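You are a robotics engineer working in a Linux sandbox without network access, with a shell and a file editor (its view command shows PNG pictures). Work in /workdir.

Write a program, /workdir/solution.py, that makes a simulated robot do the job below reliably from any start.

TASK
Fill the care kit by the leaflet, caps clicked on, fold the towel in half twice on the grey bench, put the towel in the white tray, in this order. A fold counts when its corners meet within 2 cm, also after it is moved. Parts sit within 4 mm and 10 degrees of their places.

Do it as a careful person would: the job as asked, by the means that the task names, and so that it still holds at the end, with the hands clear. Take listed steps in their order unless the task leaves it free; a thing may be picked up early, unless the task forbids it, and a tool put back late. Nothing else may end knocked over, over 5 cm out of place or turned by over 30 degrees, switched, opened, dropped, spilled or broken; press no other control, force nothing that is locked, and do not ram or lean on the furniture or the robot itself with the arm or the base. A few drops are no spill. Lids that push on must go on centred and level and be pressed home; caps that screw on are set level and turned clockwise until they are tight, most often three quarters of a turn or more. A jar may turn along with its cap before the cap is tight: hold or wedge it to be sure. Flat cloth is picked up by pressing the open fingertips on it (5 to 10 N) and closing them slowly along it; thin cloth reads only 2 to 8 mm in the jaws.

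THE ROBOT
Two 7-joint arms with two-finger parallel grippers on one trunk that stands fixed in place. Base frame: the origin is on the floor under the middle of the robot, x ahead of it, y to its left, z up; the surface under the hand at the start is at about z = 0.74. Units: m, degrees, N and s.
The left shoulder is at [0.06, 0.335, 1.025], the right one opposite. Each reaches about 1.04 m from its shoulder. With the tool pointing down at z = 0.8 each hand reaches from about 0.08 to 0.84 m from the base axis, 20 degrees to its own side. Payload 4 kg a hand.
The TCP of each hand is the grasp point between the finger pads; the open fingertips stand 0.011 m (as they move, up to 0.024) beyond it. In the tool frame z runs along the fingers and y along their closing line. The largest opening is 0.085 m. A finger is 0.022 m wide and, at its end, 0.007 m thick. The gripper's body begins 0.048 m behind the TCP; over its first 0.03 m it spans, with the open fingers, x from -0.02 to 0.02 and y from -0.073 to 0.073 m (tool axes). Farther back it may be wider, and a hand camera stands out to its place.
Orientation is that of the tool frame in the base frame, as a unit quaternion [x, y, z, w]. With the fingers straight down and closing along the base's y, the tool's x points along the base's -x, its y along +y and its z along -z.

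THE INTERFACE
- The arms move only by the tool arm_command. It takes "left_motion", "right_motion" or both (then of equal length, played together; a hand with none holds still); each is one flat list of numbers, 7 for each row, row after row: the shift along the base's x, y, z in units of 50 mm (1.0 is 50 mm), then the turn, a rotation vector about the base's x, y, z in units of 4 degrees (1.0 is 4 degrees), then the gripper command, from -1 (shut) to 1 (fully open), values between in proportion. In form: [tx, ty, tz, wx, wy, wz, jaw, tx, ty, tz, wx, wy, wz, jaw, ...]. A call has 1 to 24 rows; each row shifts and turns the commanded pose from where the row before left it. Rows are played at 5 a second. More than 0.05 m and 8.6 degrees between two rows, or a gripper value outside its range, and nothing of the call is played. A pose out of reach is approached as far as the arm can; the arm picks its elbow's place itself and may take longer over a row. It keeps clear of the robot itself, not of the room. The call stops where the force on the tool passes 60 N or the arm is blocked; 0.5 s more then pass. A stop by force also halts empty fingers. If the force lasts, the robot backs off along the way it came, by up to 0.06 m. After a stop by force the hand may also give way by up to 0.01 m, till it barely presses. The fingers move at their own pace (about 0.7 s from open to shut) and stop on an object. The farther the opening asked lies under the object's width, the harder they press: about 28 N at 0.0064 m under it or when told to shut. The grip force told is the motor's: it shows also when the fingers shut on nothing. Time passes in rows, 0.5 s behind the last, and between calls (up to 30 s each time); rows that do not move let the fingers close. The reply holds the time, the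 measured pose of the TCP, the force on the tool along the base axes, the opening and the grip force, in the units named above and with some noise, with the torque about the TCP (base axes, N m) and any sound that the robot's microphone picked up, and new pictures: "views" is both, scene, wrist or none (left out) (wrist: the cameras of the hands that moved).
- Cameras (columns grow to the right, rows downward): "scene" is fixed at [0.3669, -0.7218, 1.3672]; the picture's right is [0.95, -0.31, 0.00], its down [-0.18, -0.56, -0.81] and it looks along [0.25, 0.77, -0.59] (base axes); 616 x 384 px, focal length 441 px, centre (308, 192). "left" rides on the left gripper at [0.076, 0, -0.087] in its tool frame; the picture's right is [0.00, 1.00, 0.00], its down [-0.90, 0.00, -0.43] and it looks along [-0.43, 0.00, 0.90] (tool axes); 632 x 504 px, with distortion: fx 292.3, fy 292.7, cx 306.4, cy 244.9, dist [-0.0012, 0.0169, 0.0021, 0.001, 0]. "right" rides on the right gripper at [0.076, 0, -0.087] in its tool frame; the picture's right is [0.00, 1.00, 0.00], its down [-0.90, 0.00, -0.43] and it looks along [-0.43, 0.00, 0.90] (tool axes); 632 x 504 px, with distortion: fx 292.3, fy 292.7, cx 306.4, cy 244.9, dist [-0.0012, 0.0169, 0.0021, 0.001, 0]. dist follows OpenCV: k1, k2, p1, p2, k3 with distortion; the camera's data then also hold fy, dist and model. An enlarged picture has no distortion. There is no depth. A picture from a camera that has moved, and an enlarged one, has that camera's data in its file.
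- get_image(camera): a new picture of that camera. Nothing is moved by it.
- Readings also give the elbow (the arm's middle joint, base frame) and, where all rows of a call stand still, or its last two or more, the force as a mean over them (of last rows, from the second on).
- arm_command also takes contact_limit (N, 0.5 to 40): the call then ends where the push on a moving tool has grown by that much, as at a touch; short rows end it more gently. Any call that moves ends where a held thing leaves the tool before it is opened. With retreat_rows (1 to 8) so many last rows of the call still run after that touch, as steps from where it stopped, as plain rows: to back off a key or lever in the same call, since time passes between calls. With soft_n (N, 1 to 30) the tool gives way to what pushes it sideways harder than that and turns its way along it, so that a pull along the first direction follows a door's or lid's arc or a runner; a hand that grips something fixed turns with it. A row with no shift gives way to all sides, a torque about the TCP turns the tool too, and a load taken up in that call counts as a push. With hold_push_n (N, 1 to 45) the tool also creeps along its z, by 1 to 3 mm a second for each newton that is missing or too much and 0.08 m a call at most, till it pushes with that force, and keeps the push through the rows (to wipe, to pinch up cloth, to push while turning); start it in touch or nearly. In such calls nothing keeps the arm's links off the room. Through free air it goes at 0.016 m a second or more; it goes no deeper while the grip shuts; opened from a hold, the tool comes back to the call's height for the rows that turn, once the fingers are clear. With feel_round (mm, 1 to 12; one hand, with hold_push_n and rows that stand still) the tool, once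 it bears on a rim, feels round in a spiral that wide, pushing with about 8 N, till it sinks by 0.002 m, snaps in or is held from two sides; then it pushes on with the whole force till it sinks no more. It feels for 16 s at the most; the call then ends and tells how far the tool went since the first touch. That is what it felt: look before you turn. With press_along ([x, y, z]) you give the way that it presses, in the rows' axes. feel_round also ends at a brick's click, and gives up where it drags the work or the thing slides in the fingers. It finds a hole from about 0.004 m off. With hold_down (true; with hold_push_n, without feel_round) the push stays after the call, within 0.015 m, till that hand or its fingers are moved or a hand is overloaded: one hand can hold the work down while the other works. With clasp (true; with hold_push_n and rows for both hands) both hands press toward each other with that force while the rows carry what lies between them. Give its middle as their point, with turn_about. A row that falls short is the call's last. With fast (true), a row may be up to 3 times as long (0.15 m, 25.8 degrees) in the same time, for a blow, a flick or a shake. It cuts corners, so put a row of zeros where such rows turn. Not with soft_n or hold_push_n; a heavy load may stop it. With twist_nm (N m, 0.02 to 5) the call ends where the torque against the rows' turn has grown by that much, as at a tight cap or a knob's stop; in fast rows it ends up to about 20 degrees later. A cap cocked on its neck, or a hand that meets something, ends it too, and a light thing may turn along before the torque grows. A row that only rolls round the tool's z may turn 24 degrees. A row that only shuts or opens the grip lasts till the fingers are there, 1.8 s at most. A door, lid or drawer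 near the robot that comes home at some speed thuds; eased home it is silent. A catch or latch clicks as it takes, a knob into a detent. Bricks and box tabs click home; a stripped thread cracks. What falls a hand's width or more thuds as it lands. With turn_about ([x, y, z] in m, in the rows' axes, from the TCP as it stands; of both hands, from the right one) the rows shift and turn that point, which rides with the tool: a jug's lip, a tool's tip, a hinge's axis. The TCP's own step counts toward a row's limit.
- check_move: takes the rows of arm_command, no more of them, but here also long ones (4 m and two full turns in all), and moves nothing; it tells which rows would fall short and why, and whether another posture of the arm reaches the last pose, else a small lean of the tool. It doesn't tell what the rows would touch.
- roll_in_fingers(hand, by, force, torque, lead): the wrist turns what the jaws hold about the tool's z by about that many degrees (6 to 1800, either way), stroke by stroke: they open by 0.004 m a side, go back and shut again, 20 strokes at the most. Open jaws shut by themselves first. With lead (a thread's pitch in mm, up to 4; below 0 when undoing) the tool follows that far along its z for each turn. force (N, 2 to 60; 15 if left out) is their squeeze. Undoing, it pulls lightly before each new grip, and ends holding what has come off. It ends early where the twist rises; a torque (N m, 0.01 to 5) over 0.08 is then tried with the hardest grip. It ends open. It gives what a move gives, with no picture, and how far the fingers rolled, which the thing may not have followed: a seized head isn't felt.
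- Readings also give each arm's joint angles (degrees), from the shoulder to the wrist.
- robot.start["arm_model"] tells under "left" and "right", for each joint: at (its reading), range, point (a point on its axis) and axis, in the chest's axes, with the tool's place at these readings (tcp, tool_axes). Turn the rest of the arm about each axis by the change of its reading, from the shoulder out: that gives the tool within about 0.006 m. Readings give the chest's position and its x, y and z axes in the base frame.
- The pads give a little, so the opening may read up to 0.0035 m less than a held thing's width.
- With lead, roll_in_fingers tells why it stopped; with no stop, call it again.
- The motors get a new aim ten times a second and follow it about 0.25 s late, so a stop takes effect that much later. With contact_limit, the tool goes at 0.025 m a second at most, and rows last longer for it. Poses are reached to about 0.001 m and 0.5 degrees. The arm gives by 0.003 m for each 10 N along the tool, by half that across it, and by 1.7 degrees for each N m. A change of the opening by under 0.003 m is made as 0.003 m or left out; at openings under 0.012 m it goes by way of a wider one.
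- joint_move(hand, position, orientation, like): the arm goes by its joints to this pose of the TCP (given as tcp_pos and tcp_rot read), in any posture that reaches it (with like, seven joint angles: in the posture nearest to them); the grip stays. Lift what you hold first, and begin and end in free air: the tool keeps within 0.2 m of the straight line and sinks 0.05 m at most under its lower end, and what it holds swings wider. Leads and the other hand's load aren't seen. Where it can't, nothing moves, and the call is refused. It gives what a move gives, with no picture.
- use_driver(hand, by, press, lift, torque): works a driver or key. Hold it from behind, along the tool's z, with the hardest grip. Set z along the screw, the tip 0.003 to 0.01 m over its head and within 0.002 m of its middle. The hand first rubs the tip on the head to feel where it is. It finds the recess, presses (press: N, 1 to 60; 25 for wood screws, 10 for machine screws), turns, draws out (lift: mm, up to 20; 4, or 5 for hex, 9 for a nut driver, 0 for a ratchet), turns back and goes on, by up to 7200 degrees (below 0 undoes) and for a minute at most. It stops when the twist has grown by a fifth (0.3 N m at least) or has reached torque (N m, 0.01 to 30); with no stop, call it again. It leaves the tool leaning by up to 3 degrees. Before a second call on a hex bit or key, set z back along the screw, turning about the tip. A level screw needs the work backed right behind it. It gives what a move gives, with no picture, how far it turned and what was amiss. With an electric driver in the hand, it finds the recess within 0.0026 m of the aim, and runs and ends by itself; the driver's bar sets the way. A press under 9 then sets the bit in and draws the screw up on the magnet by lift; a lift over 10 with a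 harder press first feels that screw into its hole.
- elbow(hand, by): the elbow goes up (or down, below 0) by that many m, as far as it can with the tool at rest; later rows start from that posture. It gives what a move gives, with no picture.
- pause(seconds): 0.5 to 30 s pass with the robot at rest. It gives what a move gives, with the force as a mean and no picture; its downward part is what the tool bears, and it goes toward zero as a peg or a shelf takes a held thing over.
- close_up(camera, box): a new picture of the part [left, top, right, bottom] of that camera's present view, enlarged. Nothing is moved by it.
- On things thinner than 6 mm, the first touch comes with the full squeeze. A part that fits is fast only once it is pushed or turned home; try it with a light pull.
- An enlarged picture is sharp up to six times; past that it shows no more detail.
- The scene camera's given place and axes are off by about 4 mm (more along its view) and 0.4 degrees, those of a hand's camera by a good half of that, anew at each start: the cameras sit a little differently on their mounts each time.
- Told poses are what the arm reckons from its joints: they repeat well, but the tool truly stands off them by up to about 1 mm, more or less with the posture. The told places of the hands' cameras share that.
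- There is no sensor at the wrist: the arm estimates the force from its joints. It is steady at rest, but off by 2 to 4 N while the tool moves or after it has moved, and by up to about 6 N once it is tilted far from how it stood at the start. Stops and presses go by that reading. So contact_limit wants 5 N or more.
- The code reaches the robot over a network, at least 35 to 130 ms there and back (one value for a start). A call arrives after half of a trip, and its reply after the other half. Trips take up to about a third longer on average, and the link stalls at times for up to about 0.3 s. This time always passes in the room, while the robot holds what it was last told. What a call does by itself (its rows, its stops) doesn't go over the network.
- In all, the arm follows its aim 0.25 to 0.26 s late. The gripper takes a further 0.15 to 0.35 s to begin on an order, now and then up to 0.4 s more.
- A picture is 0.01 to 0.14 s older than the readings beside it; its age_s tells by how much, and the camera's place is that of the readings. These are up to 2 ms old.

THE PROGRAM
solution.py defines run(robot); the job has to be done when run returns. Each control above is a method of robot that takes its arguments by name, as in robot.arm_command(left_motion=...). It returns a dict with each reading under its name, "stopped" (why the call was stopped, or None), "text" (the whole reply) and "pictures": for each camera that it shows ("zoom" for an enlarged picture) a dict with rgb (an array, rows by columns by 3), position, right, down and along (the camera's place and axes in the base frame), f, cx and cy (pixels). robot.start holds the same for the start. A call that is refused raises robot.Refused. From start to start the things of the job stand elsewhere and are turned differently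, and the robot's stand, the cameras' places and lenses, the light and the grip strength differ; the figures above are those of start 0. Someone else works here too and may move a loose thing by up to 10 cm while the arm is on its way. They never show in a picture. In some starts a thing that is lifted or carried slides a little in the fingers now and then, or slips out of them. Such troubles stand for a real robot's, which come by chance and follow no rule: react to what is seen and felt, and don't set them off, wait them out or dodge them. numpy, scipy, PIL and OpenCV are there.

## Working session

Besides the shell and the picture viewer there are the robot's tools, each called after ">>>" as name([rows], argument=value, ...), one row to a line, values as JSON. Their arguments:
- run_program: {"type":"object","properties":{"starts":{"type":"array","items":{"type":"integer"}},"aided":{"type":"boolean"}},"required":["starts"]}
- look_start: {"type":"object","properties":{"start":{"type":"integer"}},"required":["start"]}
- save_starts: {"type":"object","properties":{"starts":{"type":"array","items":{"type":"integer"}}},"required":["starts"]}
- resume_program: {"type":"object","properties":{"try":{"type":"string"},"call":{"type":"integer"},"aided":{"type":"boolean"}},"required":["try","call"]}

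Start 0 reads:
t: 0.0
left_tcp_pos: [0.5194, 0.1592, 0.9876]
left_tcp_rot: [0.0, 1.0, 0.0, 0.0]
left_force: [0.0, 0.0, 0.0]
left_torque: [0.0, 0.0, 0.0]
left_gripper_width: 0.0851
left_grip_force: 0.1
left_joint angles: [-4.5, 33.4, -42.2, 80.5, 22.6, 74.6, 141.1]
left_elbow: [0.287, 0.355, 1.3781]
right_tcp_pos: [0.5283, -0.3382, 1.0046]
right_tcp_rot: [-0.001, 1.0, 0.0, 0.001]
right_force: [0.0, 0.0, 0.0]
right_torque: [0.0, 0.0, 0.0]
right_gripper_width: 0.0851
right_grip_force: 0.1
right_joint angles: [-38.1, 39.3, -67.9, 82.8, 36.4, 81.9, 150.0]
right_elbow: [0.2601, -0.499, 1.3541]
chest position: [0.0, 0.0001, 1.0249]
chest axes: [[1.0, 0.0004, 0.0], [-0.0004, 1.0, 0.0], [0.0, 0.0, 1.0]]
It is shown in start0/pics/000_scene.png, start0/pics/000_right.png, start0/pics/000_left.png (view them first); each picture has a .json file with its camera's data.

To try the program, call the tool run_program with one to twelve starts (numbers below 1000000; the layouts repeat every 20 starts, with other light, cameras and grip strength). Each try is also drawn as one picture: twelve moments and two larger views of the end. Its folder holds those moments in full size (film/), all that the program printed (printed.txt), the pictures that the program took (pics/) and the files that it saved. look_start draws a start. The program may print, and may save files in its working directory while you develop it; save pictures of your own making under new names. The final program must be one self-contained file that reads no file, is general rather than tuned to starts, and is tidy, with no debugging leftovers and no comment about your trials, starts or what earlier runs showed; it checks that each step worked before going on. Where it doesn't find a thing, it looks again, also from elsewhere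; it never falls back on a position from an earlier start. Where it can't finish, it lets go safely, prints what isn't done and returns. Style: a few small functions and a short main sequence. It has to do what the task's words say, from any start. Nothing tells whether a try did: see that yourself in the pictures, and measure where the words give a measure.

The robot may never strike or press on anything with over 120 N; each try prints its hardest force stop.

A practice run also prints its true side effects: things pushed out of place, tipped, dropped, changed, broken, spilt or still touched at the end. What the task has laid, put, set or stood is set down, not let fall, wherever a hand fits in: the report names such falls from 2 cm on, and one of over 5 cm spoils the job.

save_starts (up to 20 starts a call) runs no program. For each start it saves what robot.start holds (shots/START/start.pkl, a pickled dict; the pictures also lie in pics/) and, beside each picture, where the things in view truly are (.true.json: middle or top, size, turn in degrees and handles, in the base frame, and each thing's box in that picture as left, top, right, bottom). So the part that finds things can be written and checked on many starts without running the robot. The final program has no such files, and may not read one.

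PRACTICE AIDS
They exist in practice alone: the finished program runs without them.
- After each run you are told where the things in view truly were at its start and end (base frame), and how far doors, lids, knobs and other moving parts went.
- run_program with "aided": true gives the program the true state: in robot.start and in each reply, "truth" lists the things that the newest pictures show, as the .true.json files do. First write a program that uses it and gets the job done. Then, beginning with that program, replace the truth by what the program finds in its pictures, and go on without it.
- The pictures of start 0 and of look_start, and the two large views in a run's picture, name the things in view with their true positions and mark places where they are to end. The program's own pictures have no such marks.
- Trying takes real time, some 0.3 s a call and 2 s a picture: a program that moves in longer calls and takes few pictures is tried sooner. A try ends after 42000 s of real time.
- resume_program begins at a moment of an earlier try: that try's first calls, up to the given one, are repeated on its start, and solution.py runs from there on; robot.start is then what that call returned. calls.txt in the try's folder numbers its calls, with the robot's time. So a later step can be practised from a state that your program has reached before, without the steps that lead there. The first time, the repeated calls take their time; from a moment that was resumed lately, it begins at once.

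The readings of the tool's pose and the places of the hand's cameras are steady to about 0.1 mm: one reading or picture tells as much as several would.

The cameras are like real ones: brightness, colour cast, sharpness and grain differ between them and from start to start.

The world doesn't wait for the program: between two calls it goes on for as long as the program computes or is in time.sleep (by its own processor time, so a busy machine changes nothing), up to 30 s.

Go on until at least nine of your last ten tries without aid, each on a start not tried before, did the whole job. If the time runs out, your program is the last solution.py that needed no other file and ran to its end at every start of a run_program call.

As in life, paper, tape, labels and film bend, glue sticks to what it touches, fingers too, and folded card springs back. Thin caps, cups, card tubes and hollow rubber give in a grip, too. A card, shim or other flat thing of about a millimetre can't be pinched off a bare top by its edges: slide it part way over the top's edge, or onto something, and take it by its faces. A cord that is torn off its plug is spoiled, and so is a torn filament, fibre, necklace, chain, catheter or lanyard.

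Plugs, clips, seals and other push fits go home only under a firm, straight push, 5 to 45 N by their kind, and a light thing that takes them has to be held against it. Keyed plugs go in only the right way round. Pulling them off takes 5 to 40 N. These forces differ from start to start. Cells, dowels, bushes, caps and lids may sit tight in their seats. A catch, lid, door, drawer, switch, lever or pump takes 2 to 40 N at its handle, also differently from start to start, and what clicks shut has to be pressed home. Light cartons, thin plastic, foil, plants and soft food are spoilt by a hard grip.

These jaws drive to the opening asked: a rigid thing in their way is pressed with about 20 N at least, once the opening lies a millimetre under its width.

```bash
cd /workdir; ls -laR . | head -50; nproc; free -g; python3 -c "import cv2, numpy, scipy; print(cv2.__version__, numpy.__version__, scipy.__version__)"; for f in start0/pics/*.json; do echo $f; cat $f; echo; done
```

```text
.:
total 16
drwxr-xr-x  4 agent agent 4096 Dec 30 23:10 .
drwxr-xr-x 22 root  root  4096 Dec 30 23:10 ..
drwxr-xr-x  2 agent agent 4096 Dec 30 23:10 pics
drwxr-xr-x  3 agent agent 4096 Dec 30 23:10 start0

./pics:
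total 8
drwxr-xr-x 2 agent agent 4096 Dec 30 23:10 .
drwxr-xr-x 4 agent agent 4096 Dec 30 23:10 ..

./start0:
total 12
drwxr-xr-x 3 agent agent 4096 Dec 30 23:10 .
drwxr-xr-x 4 agent agent 4096 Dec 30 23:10 ..
drwxr-xr-x 2 agent agent 4096 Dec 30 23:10 pics

./start0/pics:
total 1160
drwxr-xr-x 2 agent agent   4096 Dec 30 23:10 .
drwxr-xr-x 3 agent agent   4096 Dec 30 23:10 ..
-rw-r--r-- 1 agent agent    273 Jan  1  1970 000_left.json
-rw-r--r-- 1 agent agent 430474 Jan  1  1970 000_left.png
-rw-r--r-- 1 agent agent    273 Jan  1  1970 000_right.json
-rw-r--r-- 1 agent agent 393947 Jan  1  1970 000_right.png
-rw-r--r-- 1 agent agent    198 Jan  1  1970 000_scene.json
-rw-r--r-- 1 agent agent 335021 Jan  1  1970 000_scene.png
2
               total        used        free      shared  buff/cache   available
Mem:               3           0           3           0           0           3
Swap:              0           0           0
4.12.0 2.3.5 1.16.1
start0/pics/000_left.json
{"position": [0.4439, 0.159, 1.0742], "right": [-0.0018, 1.0, -0.0011], "down": [0.9027, 0.0021, 0.4303], "along": [0.4303, -0.0002, -0.9027], "f": 292.3, "cx": 306.4, "cy": 244.9, "fy": 292.7, "dist": [-0.0012, 0.0169, 0.0021, 0.001, 0], "model": "radial", "age_s": 0.109}
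start0/pics/000_right.json
{"position": [0.4537, -0.3385, 1.0917], "right": [-0.0022, 1.0, -0.0001], "down": [0.9019, 0.002, 0.4318], "along": [0.4318, 0.0008, -0.9019], "f": 292.3, "cx": 306.4, "cy": 244.9, "fy": 292.7, "dist": [-0.0012, 0.0169, 0.0021, 0.001, 0], "model": "radial", "age_s": 0.085}
start0/pics/000_scene.json
{"position": [0.3669, -0.7218, 1.3672], "right": [0.9516, -0.3075, 0.0], "down": [-0.1824, -0.5644, -0.8051], "along": [0.2475, 0.7661, -0.5932], "f": 440.7, "cx": 308.0, "cy": 192.0, "age_s": 0.09}
```

View /workdir/start0/pics/000_scene.png

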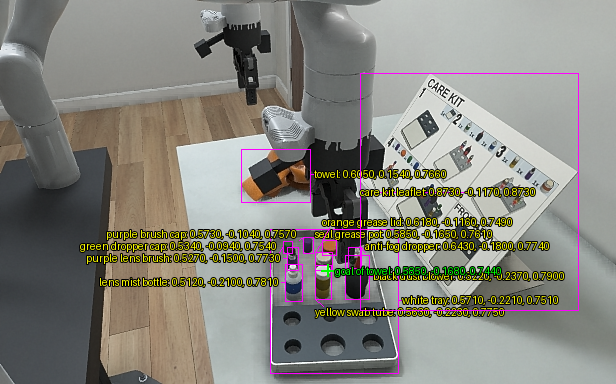

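View /workdir/start0/pics/000_right.png

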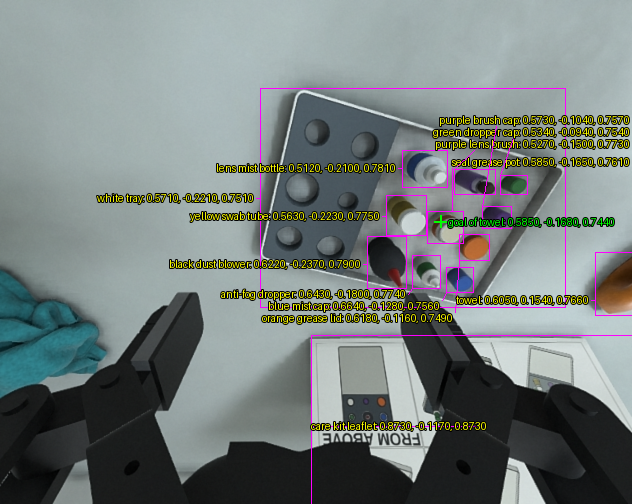

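View /workdir/start0/pics/000_left.png

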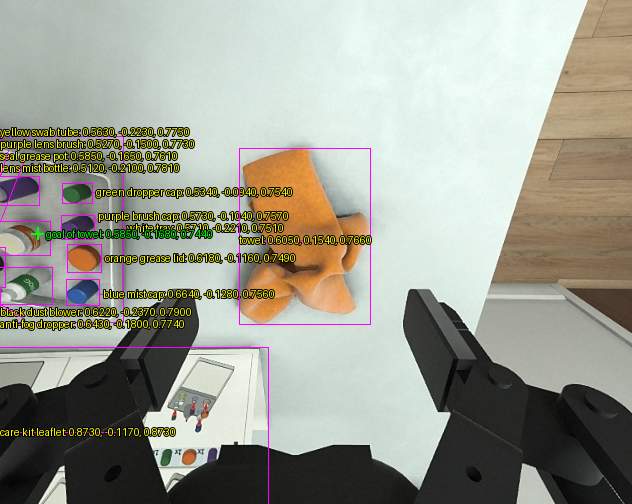

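>>> save_starts(starts=[0,1,2,3,4,5,6,7,8,9,10,11,12,13,14,15,16,17,18,19])

```text
shots/0: start.pkl, pics/000_scene.true.json, pics/000_right.true.json, pics/000_left.true.json
shots/1: start.pkl, pics/000_scene.true.json, pics/000_right.true.json, pics/000_left.true.json
shots/2: start.pkl, pics/000_scene.true.json, pics/000_right.true.json, pics/000_left.true.json
shots/3: start.pkl, pics/000_scene.true.json, pics/000_right.true.json, pics/000_left.true.json
shots/4: start.pkl, pics/000_scene.true.json, pics/000_right.true.json, pics/000_left.true.json
shots/5: start.pkl, pics/000_scene.true.json, pics/000_right.true.json, pics/000_left.true.json
shots/6: start.pkl, pics/000_scene.true.json, pics/000_right.true.json, pics/000_left.true.json
shots/7: start.pkl, pics/000_scene.true.json, pics/000_right.true.json, pics/000_left.true.json
shots/8: start.pkl, pics/000_scene.true.json, pics/000_right.true.json, pics/000_left.true.json
shots/9: start.pkl, pics/000_scene.true.json, pics/000_right.true.json, pics/000_left.true.json
shots/10: start.pkl, pics/000_scene.true.json, pics/000_right.true.json, pics/000_left.true.json
shots/11: start.pkl, pics/000_scene.true.json, pics/000_right.true.json, pics/000_left.true.json
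shots/12: start.pkl, pics/000_scene.true.json, pics/000_right.true.json, pics/000_left.true.json
shots/13: start.pkl, pics/000_scene.true.json, pics/000_right.true.json, pics/000_left.true.json
shots/14: start.pkl, pics/000_scene.true.json, pics/000_right.true.json, pics/000_left.true.json
shots/15: start.pkl, pics/000_scene.true.json, pics/000_right.true.json, pics/000_left.true.json
shots/16: start.pkl, pics/000_scene.true.json, pics/000_right.true.json, pics/000_left.true.json
shots/17: start.pkl, pics/000_scene.true.json, pics/000_right.true.json, pics/000_left.true.json
shots/18: start.pkl, pics/000_scene.true.json, pics/000_right.true.json, pics/000_left.true.json
shots/19: start.pkl, pics/000_scene.true.json, pics/000_right.true.json, pics/000_left.true.json
```

```bash
cd /workdir; ls -R shots/0; cat shots/0/pics/000_right.true.json; echo; python3 -c "
import pickle
d=pickle.load(open('shots/0/start.pkl','rb'))
for k,v in d.items():
    if k=='pictures':
        for c,p in v.items(): print(c,{a:(b if a!='rgb' else b.shape) for a,b in p.items()})
    else: print(k,':',v)
"; pip list 2>/dev/null
```

```text
shots/0:
pics
start.pkl

shots/0/pics:
000_left.json
000_left.png
000_left.true.json
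000_right.json
000_right.png
000_right.true.json
000_scene.json
000_scene.png
000_scene.true.json
{"time_s": 0.0, "things": [{"name": "white tray", "centre": [0.571, -0.221, 0.751], "size": [0.2, 0.31, 0.022], "yaw": 165.0, "tilt": 0, "foot_top_z": [0.74, 0.762], "box": [260, 88, 565, 307]}, {"name": "lens mist bottle", "centre": [0.512, -0.21, 0.781], "size": [0.03, 0.03, 0.074], "yaw": 165.0, "tilt": 0, "foot_top_z": [0.744, 0.818], "box": [402, 150, 447, 187]}, {"name": "black dust blower", "centre": [0.622, -0.237, 0.79], "size": [0.042, 0.042, 0.092], "yaw": 165.0, "tilt": 0, "foot_top_z": [0.744, 0.836], "box": [367, 236, 406, 288]}, {"name": "anti-fog dropper", "centre": [0.643, -0.18, 0.774], "size": [0.023, 0.023, 0.06], "yaw": 165.0, "tilt": 0, "foot_top_z": [0.744, 0.804], "box": [412, 255, 440, 288]}, {"name": "seal grease pot", "centre": [0.585, -0.165, 0.761], "size": [0.032, 0.032, 0.034], "yaw": 165.0, "tilt": 0, "foot_top_z": [0.744, 0.778], "box": [427, 211, 463, 243]}, {"name": "purple lens brush", "centre": [0.527, -0.15, 0.773], "size": [0.02, 0.02, 0.058], "yaw": 165.0, "tilt": 0, "foot_top_z": [0.744, 0.802], "box": [454, 169, 495, 194]}, {"name": "yellow swab tube", "centre": [0.563, -0.223, 0.775], "size": [0.026, 0.026, 0.062], "yaw": 165.0, "tilt": 0, "foot_top_z": [0.744, 0.806], "box": [386, 195, 426, 235]}, {"name": "blue mist cap", "centre": [0.664, -0.128, 0.756], "size": [0.024, 0.024, 0.024], "yaw": 165.0, "tilt": 0, "foot_top_z": [0.744, 0.768], "box": [446, 267, 473, 292]}, {"name": "green dropper cap", "centre": [0.534, -0.094, 0.754], "size": [0.018, 0.018, 0.02], "yaw": 165.0, "tilt": 0, "foot_top_z": [0.744, 0.764], "box": [500, 175, 527, 194]}, {"name": "orange grease lid", "centre": [0.618, -0.116, 0.749], "size": [0.033, 0.033,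 0.011], "yaw": 165.0, "tilt": 0, "foot_top_z": [0.744, 0.755], "box": [459, 234, 489, 260]}, {"name": "purple brush cap", "centre": [0.573, -0.104, 0.757], "size": [0.02, 0.02, 0.026], "yaw": 165.0, "tilt": 0, "foot_top_z": [0.744, 0.77], "box": [482, 206, 511, 228]}, {"name": "towel", "centre": [0.605, 0.154, 0.766], "corners": [[0.508, 0.09, 0.741], [0.703, 0.076, 0.751], [0.689, 0.229, 0.753], [0.571, 0.236, 0.742]], "top_z": 0.833, "own_corners": [[0.695, 0.095, 0.742], [0.683, 0.203, 0.741], [0.529, 0.182, 0.741], [0.552, 0.093, 0.741]], "lies_open": 0.29, "box": [595, 252, 639, 315]}, {"name": "grey bench", "top": [0.748, -0.236, 0.74], "size": [1.285, 0.792], "yaw": 90.0}, {"name": "white tray", "top": [0.585, -0.168, 0.744], "size": [0.192, 0.192], "yaw": 165.0}, {"name": "care kit leaflet", "centre": [0.873, -0.117, 0.873], "size": [0.42, 0.193, 0.265], "yaw": -89.0, "tilt": 0, "foot_top_z": [0.74, 1.005], "box": [311, 335, 653, 522]}]}
stopped : None
text : t: 0.0
left_tcp_pos: [0.5194, 0.1592, 0.9876]
left_tcp_rot: [0.0, 1.0, 0.0, 0.0]
left_force: [0.0, 0.0, 0.0]
left_torque: [0.0, 0.0, 0.0]
left_gripper_width: 0.0851
left_grip_force: 0.1
left_joint angles: [-4.5, 33.4, -42.2, 80.5, 22.6, 74.6, 141.1]
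left_elbow: [0.287, 0.355, 1.3781]
right_tcp_pos: [0.5283, -0.3382, 1.0046]
right_tcp_rot: [-0.001, 1.0, 0.0, 0.001]
right_force: [0.0, 0.0, 0.0]
right_torque: [0.0, 0.0, 0.0]
right_gripper_width: 0.0851
right_grip_force: 0.1
right_joint angles: [-38.1, 39.3, -67.9, 82.8, 36.4, 81.9, 150.0]
right_elbow: [0.2601, -0.499, 1.3541]
chest position: [0.0, 0.0001, 1.0249]
chest axes: [[1.0, 0.0004, 0.0], [-0.0004, 1.0, 0.0], [0.0, 0.0, 1.0]]
t : 0.0
left_tcp_pos : [0.5194, 0.1592, 0.9876]
left_tcp_rot : [0.0, 1.0, 0.0, 0.0]
left_force : [0.0, 0.0, 0.0]
left_torque : [0.0, 0.0, 0.0]
left_gripper_width : 0.0851
left_grip_force : 0.1
left_joint angles : [-4.5, 33.4, -42.2, 80.5, 22.6, 74.6, 141.1]
left_elbow : [0.287, 0.355, 1.3781]
right_tcp_pos : [0.5283, -0.3382, 1.0046]
right_tcp_rot : [-0.001, 1.0, 0.0, 0.001]
right_force : [0.0, 0.0, 0.0]
right_torque : [0.0, 0.0, 0.0]
right_gripper_width : 0.0851
right_grip_force : 0.1
right_joint angles : [-38.1, 39.3, -67.9, 82.8, 36.4, 81.9, 150.0]
right_elbow : [0.2601, -0.499, 1.3541]
chest position : [0.0, 0.0001, 1.0249]
chest axes : [[1.0, 0.0004, 0.0], [-0.0004, 1.0, 0.0], [0.0, 0.0, 1.0]]
scene {'position': array([ 0.3669, -0.7218,  1.3672]), 'right': array([ 0.9516, -0.3075,  0.    ]), 'down': array([-0.1824, -0.5644, -0.8051]), 'along': array([ 0.2475,  0.7661, -0.5932]), 'f': 440.7, 'cx': 308.0, 'cy': 192.0, 'age_s': 0.09, 'rgb': (384, 616, 3)}
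right {'position': array([ 0.4537, -0.3385,  1.0917]), 'right': array([-2.2e-03,  1.0e+00, -1.0e-04]), 'down': array([0.9019, 0.002 , 0.4318]), 'along': array([ 4.318e-01,  8.000e-04, -9.019e-01]), 'f': 292.3, 'cx': 306.4, 'cy': 244.9, 'fy': 292.7, 'dist': array([-0.0012,  0.0169,  0.0021,  0.001 ,  0.    ]), 'model': 'radial', 'age_s': 0.085, 'rgb': (504, 632, 3)}
left {'position': array([0.4439, 0.159 , 1.0742]), 'right': array([-0.0018,  1.    , -0.0011]), 'down': array([0.9027, 0.0021, 0.4303]), 'along': array([ 4.303e-01, -2.000e-04, -9.027e-01]), 'f': 292.3, 'cx': 306.4, 'cy': 244.9, 'fy': 292.7, 'dist': array([-0.0012,  0.0169,  0.0021,  0.001 ,  0.    ]), 'model': 'radial', 'age_s': 0.109, 'rgb': (504, 632, 3)}
arm_model : {'left': {'at': [-4.49, 33.45, -42.18, 80.55, 22.56, 74.57, 141.07], 'range': [[-175.0, 175.0], [-126.0, 126.0], [-175.0, 175.0], [2.0, 145.0], [-175.0, 175.0], [-117.0, 117.0], [-175.0, 175.0]], 'point': [[0.06, 0.33, -0.1284], [0.0596, 0.3354, 0.0], [0.1747, 0.3508, 0.1755], [0.2871, 0.3549, 0.3534], [0.4402, 0.2237, 0.3004], [0.5196, 0.1594, 0.2722], [0.5195, 0.1592, 0.1048]], 'axis': [[0.0, 0.0, -1.0], [-0.0782, 0.9969, 0.0], [0.5495, 0.0431, 0.8344], [0.5006, 0.7826, -0.3701], [0.7501, -0.6055, -0.2658], [0.6281, 0.7781, -0.0003], [0.0, -0.0003, -1.0]], 'slides': [False, False, False, False, False, False, False], 'tcp': [0.5195, 0.1591, -0.0373], 'tool_axes': [[-1.0, -0.0004, 0.0], [-0.0004, 1.0, -0.0004], [0.0, -0.0003, -1.0]]}, 'right': {'at': [-38.15, 39.31, -67.91, 82.76, 36.38, 81.92, 150.03], 'range': [[-175.0, 175.0], [-126.0, 126.0], [-175.0, 175.0], [2.0, 145.0], [-175.0, 175.0], [-117.0, 117.0], [-175.0, 175.0]], 'point': [[0.06, -0.33, -0.1284], [0.0567, -0.3342, 0.0], [0.1575, -0.4216, 0.1628], [0.2602, -0.4992, 0.3293], [0.4369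, -0.3912, 0.3041], [0.5276, -0.3386, 0.2894], [0.5278, -0.3384, 0.122]], 'axis': [[0.0, 0.0, 1.0], [0.6177, 0.7864, 0.0], [-0.4982, 0.3913, -0.7738], [-0.3315, 0.7386, 0.587], [-0.8576, -0.4952, 0.1388], [-0.5001, 0.8659, -0.0005], [-0.0018, -0.0005, 1.0]], 'slides': [False, False, False, False, False, False, False], 'tcp': [0.5281, -0.3383, -0.0201], 'tool_axes': [[-1.0, -0.0007, -0.0018], [-0.0007, 1.0, 0.0005], [0.0018, 0.0005, -1.0]]}}
```

```bash
cd /workdir; mkdir -p viz; cat > mont.py <<'E'
import cv2, numpy as np, sys
def mont(ims, cols, scale=1.0, labels=None):
    ims=[cv2.resize(i,None,fx=scale,fy=scale,interpolation=cv2.INTER_AREA if scale<1 else cv2.INTER_CUBIC) for i in ims]
    h=max(i.shape[0] for i in ims); w=max(i.shape[1] for i in ims)
    rows=(len(ims)+cols-1)//cols
    out=np.zeros((rows*h,cols*w,3),np.uint8)
    for k,i in enumerate(ims):
        if i.ndim==2: i=cv2.cvtColor(i,cv2.COLOR_GRAY2BGR)
        r,c=divmod(k,cols)
        out[r*h:r*h+i.shape[0],c*w:c*w+i.shape[1]]=i
        if labels: cv2.putText(out,str(labels[k]),(c*w+4,r*h+16),0,0.55,(0,0,255),2)
    return out
if __name__=='__main__':
    out=sys.argv[1]; cols=int(sys.argv[2]); sc=float(sys.argv[3]); fs=sys.argv[4:]
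    cv2.imwrite(out,mont([cv2.imread(f) for f in fs],cols,sc,[f.split('/')[-1][:-4] for f in fs]))
E
python3 -c "
from mont import *
for cam in ['scene','left','right']:
    ims=[cv2.imread(f'shots/{s}/pics/000_{cam}.png') for s in range(20)]
    cv2.imwrite(f'viz/all_{cam}.png',mont(ims,4,0.75 if cam=='scene' else 0.7,list(range(20))))
"
```

```text
(no output)
```

View /workdir/viz/all_scene.png

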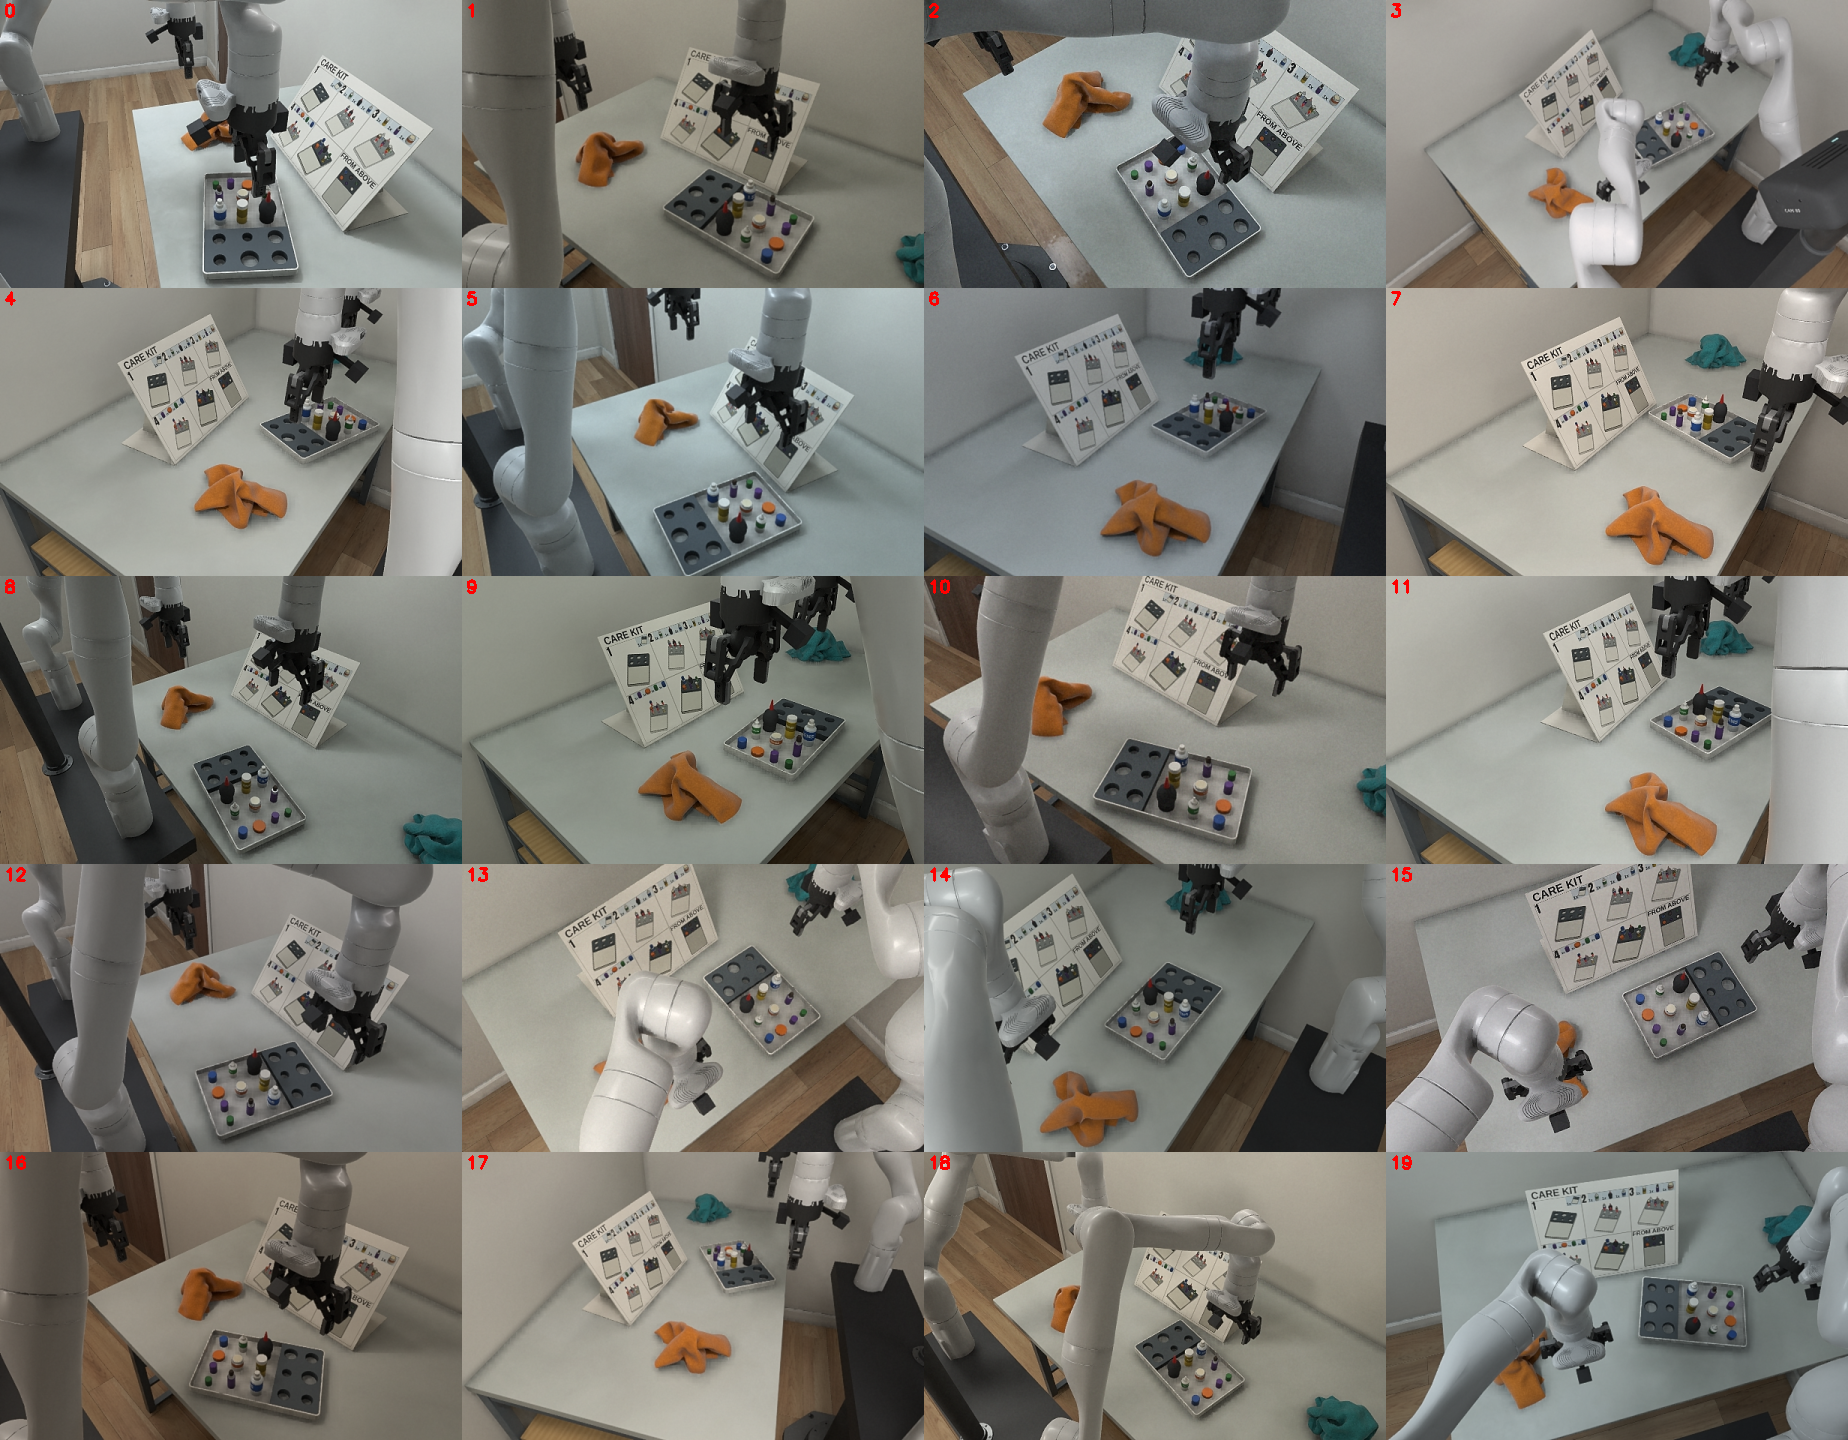

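View /workdir/viz/all_right.png

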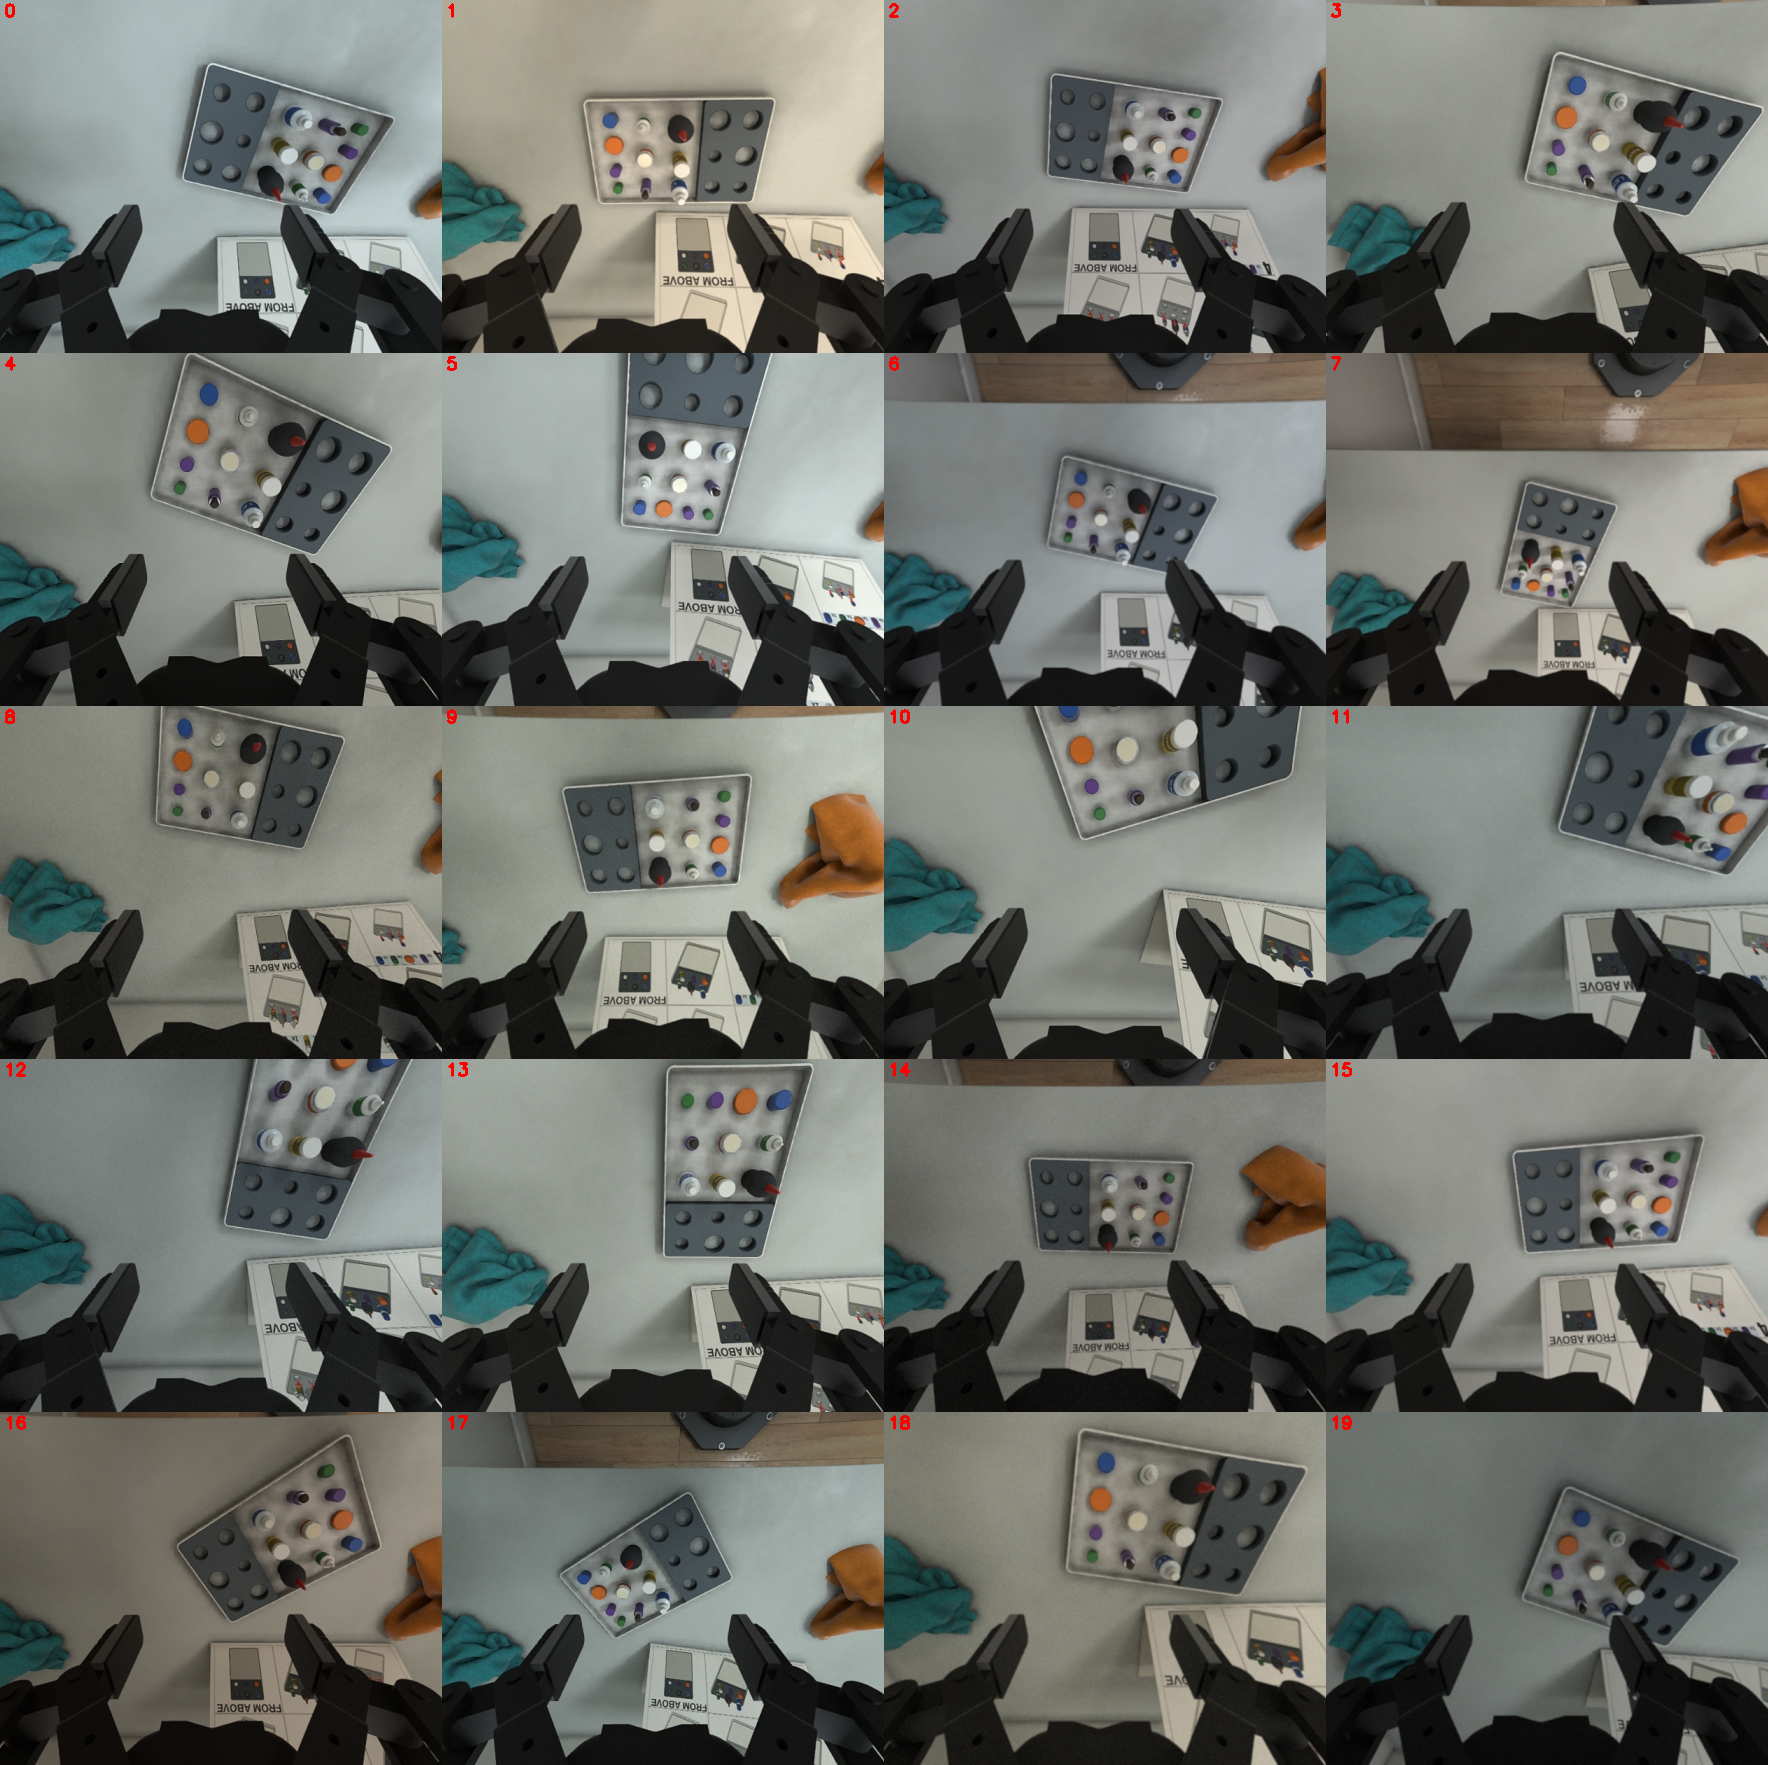

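View /workdir/viz/all_left.png

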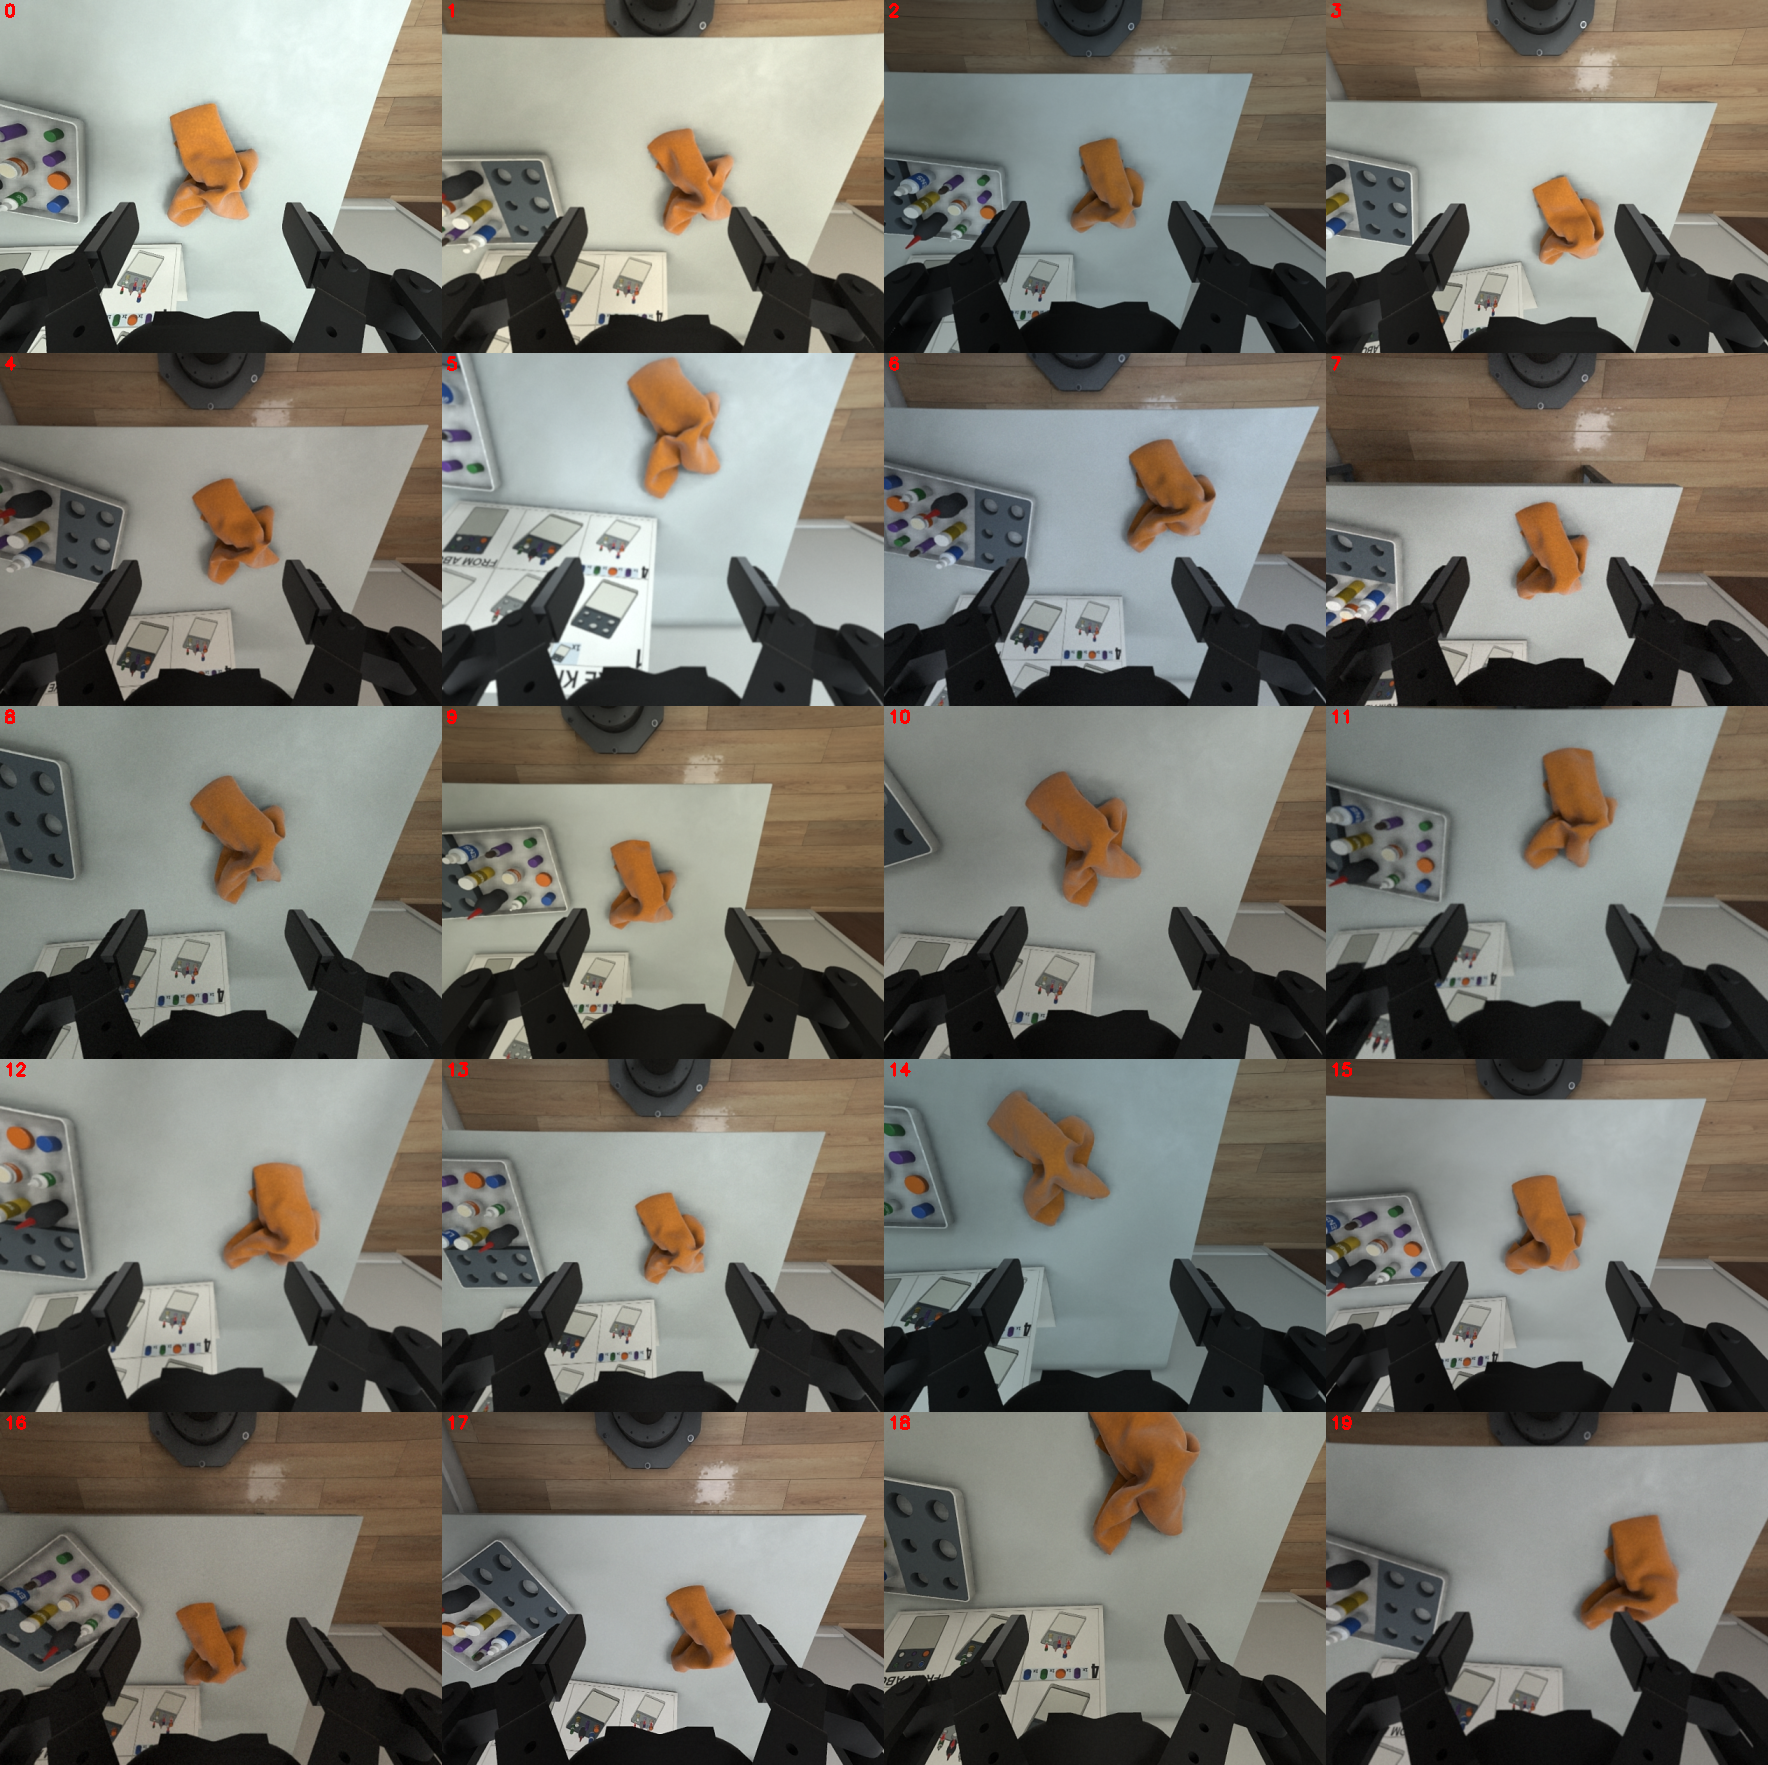

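```bash
cd /workdir; cat > truth.py <<'E'
import json, pickle, numpy as np
def things(s):
    T={}
    for cam in ['scene','left','right']:
        for t in json.load(open(f'shots/{s}/pics/000_{cam}.true.json'))['things']:
            k=t['name']+('_top' if 'top' in t else '')
            T[k]=t
    return T
E
python3 - <<'E'
from truth import *
for s in range(20):
    T=things(s); d=pickle.load(open(f'shots/{s}/start.pkl','rb'))
    tr=T['white tray']; b=T['grey bench_top']; lf=T['care kit leaflet']; tw=T['towel']
    print(s,'tray',tr['centre'],tr['size'],tr['yaw'],'bench',b['top'],b['size'],b['yaw'],'leaf',lf['centre'][:2],lf['yaw'],'tw',tw['centre'],tw['top_z'],tw['lies_open'], 'chest',d['chest position'])
print()
for s in range(20):
    T=things(s);tw=T['towel']
    print(s,(np.array(tw['own_corners'])-[*tw['centre'][:2],T['grey bench_top']['top'][2]]).round(3).tolist())
print()
names=['lens mist bottle','black dust blower','anti-fog dropper','seal grease pot','purple lens brush','yellow swab tube','blue mist cap','green dropper cap','orange grease lid','purple brush cap']
for s in range(20):
    T=things(s); tr=T['white tray']; a=np.radians(tr['yaw']); R=np.array([[np.cos(a),-np.sin(a)],[np.sin(a),np.cos(a)]])
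    print(s,[ (R.T@(np.array(T[n]['centre'][:2])-tr['centre'][:2])*1000).round().astype(int).tolist() if n in T else None for n in names], set(T)-set(names)-{'white tray','white tray_top','towel','grey bench_top','care kit leaflet'})
print([ {n:things(s)[n]['size'] for n in names}=={n:things(0)[n]['size'] for n in names} for s in range(20)])
E
```

```text
0 tray [0.571, -0.221, 0.751] [0.2, 0.31, 0.022] 165.0 bench [0.748, -0.236, 0.74] [1.285, 0.792] 90.0 leaf [0.873, -0.117] -89.0 tw [0.605, 0.154, 0.766] 0.833 0.29 chest [0.0, 0.0001, 1.0249]
1 tray [0.536, -0.372, 0.751] [0.2, 0.31, 0.022] 1.0 bench [0.648, -0.286, 0.74] [1.285, 0.792] 90.0 leaf [0.771, -0.203] -91.0 tw [0.494, 0.056, 0.768] 0.838 0.29 chest [-0.0001, 0.0001, 1.0248]
2 tray [0.555, -0.325, 0.751] [0.2, 0.31, 0.022] 172.0 bench [0.698, -0.336, 0.74] [1.285, 0.792] 90.0 leaf [0.823, -0.236] -90.0 tw [0.534, 0.06, 0.769] 0.84 0.28 chest [0.0001, 0.0001, 1.0248]Traceback (most recent call last):
  File "<stdin>", line 4, in <module>
KeyError: 'grey bench_top'
```

```bash
cd /workdir; python3 - <<'E'
from truth import *
for s in range(20):
    T=things(s); d=pickle.load(open(f'shots/{s}/start.pkl','rb'))
    tr=T['white tray']; b=T.get('grey bench_top',{}); lf=T['care kit leaflet']; tw=T['towel']
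    print(s,'tray',tr['centre'],tr['yaw'],'bench',b.get('top'),b.get('size'),b.get('yaw'),'leaf',lf['centre'][:2],lf['yaw'],'tw',tw['centre'],tw['top_z'],tw['lies_open'])
print()
for s in range(20):
    T=things(s);tw=T['towel']
    print(s,(np.array(tw['own_corners'])-[*tw['centre'][:2],0.74]).round(3).tolist())
print()
names=['lens mist bottle','black dust blower','anti-fog dropper','seal grease pot','purple lens brush','yellow swab tube','blue mist cap','green dropper cap','orange grease lid','purple brush cap']
for s in range(20):
    T=things(s); tr=T['white tray']; a=np.radians(tr['yaw']); R=np.array([[np.cos(a),-np.sin(a)],[np.sin(a),np.cos(a)]])
    print(s,[ (R.T@(np.array(T[n]['centre'][:2])-tr['centre'][:2])*1000).round().astype(int).tolist() if n in T else None for n in names], set(T)-set(names)-{'white tray','white tray_top','towel','grey bench_top','care kit leaflet'})
print([ {n:things(s)[n]['size'] for n in names}=={n:things(0)[n]['size'] for n in names} for s in range(20)])
for s in range(20):
    d=pickle.load(open(f'shots/{s}/start.pkl','rb'))
    print(s,d['left_tcp_pos'],d['right_tcp_pos'],d['left_tcp_rot'],[ (c,d['pictures'][c]['rgb'].shape[:2],d['pictures'][c]['f']) for c in d['pictures']], d['pictures']['scene']['position'])
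E
```

```text
0 tray [0.571, -0.221, 0.751] 165.0 bench [0.748, -0.236, 0.74] [1.285, 0.792] 90.0 leaf [0.873, -0.117] -89.0 tw [0.605, 0.154, 0.766] 0.833 0.29
1 tray [0.536, -0.372, 0.751] 1.0 bench [0.648, -0.286, 0.74] [1.285, 0.792] 90.0 leaf [0.771, -0.203] -91.0 tw [0.494, 0.056, 0.768] 0.838 0.29
2 tray [0.555, -0.325, 0.751] 172.0 bench [0.698, -0.336, 0.74] [1.285, 0.792] 90.0 leaf [0.823, -0.236] -90.0 tw [0.534, 0.06, 0.769] 0.84 0.28Traceback (most recent call last):
  File "<stdin>", line 4, in <module>
KeyError: 'care kit leaflet'
```

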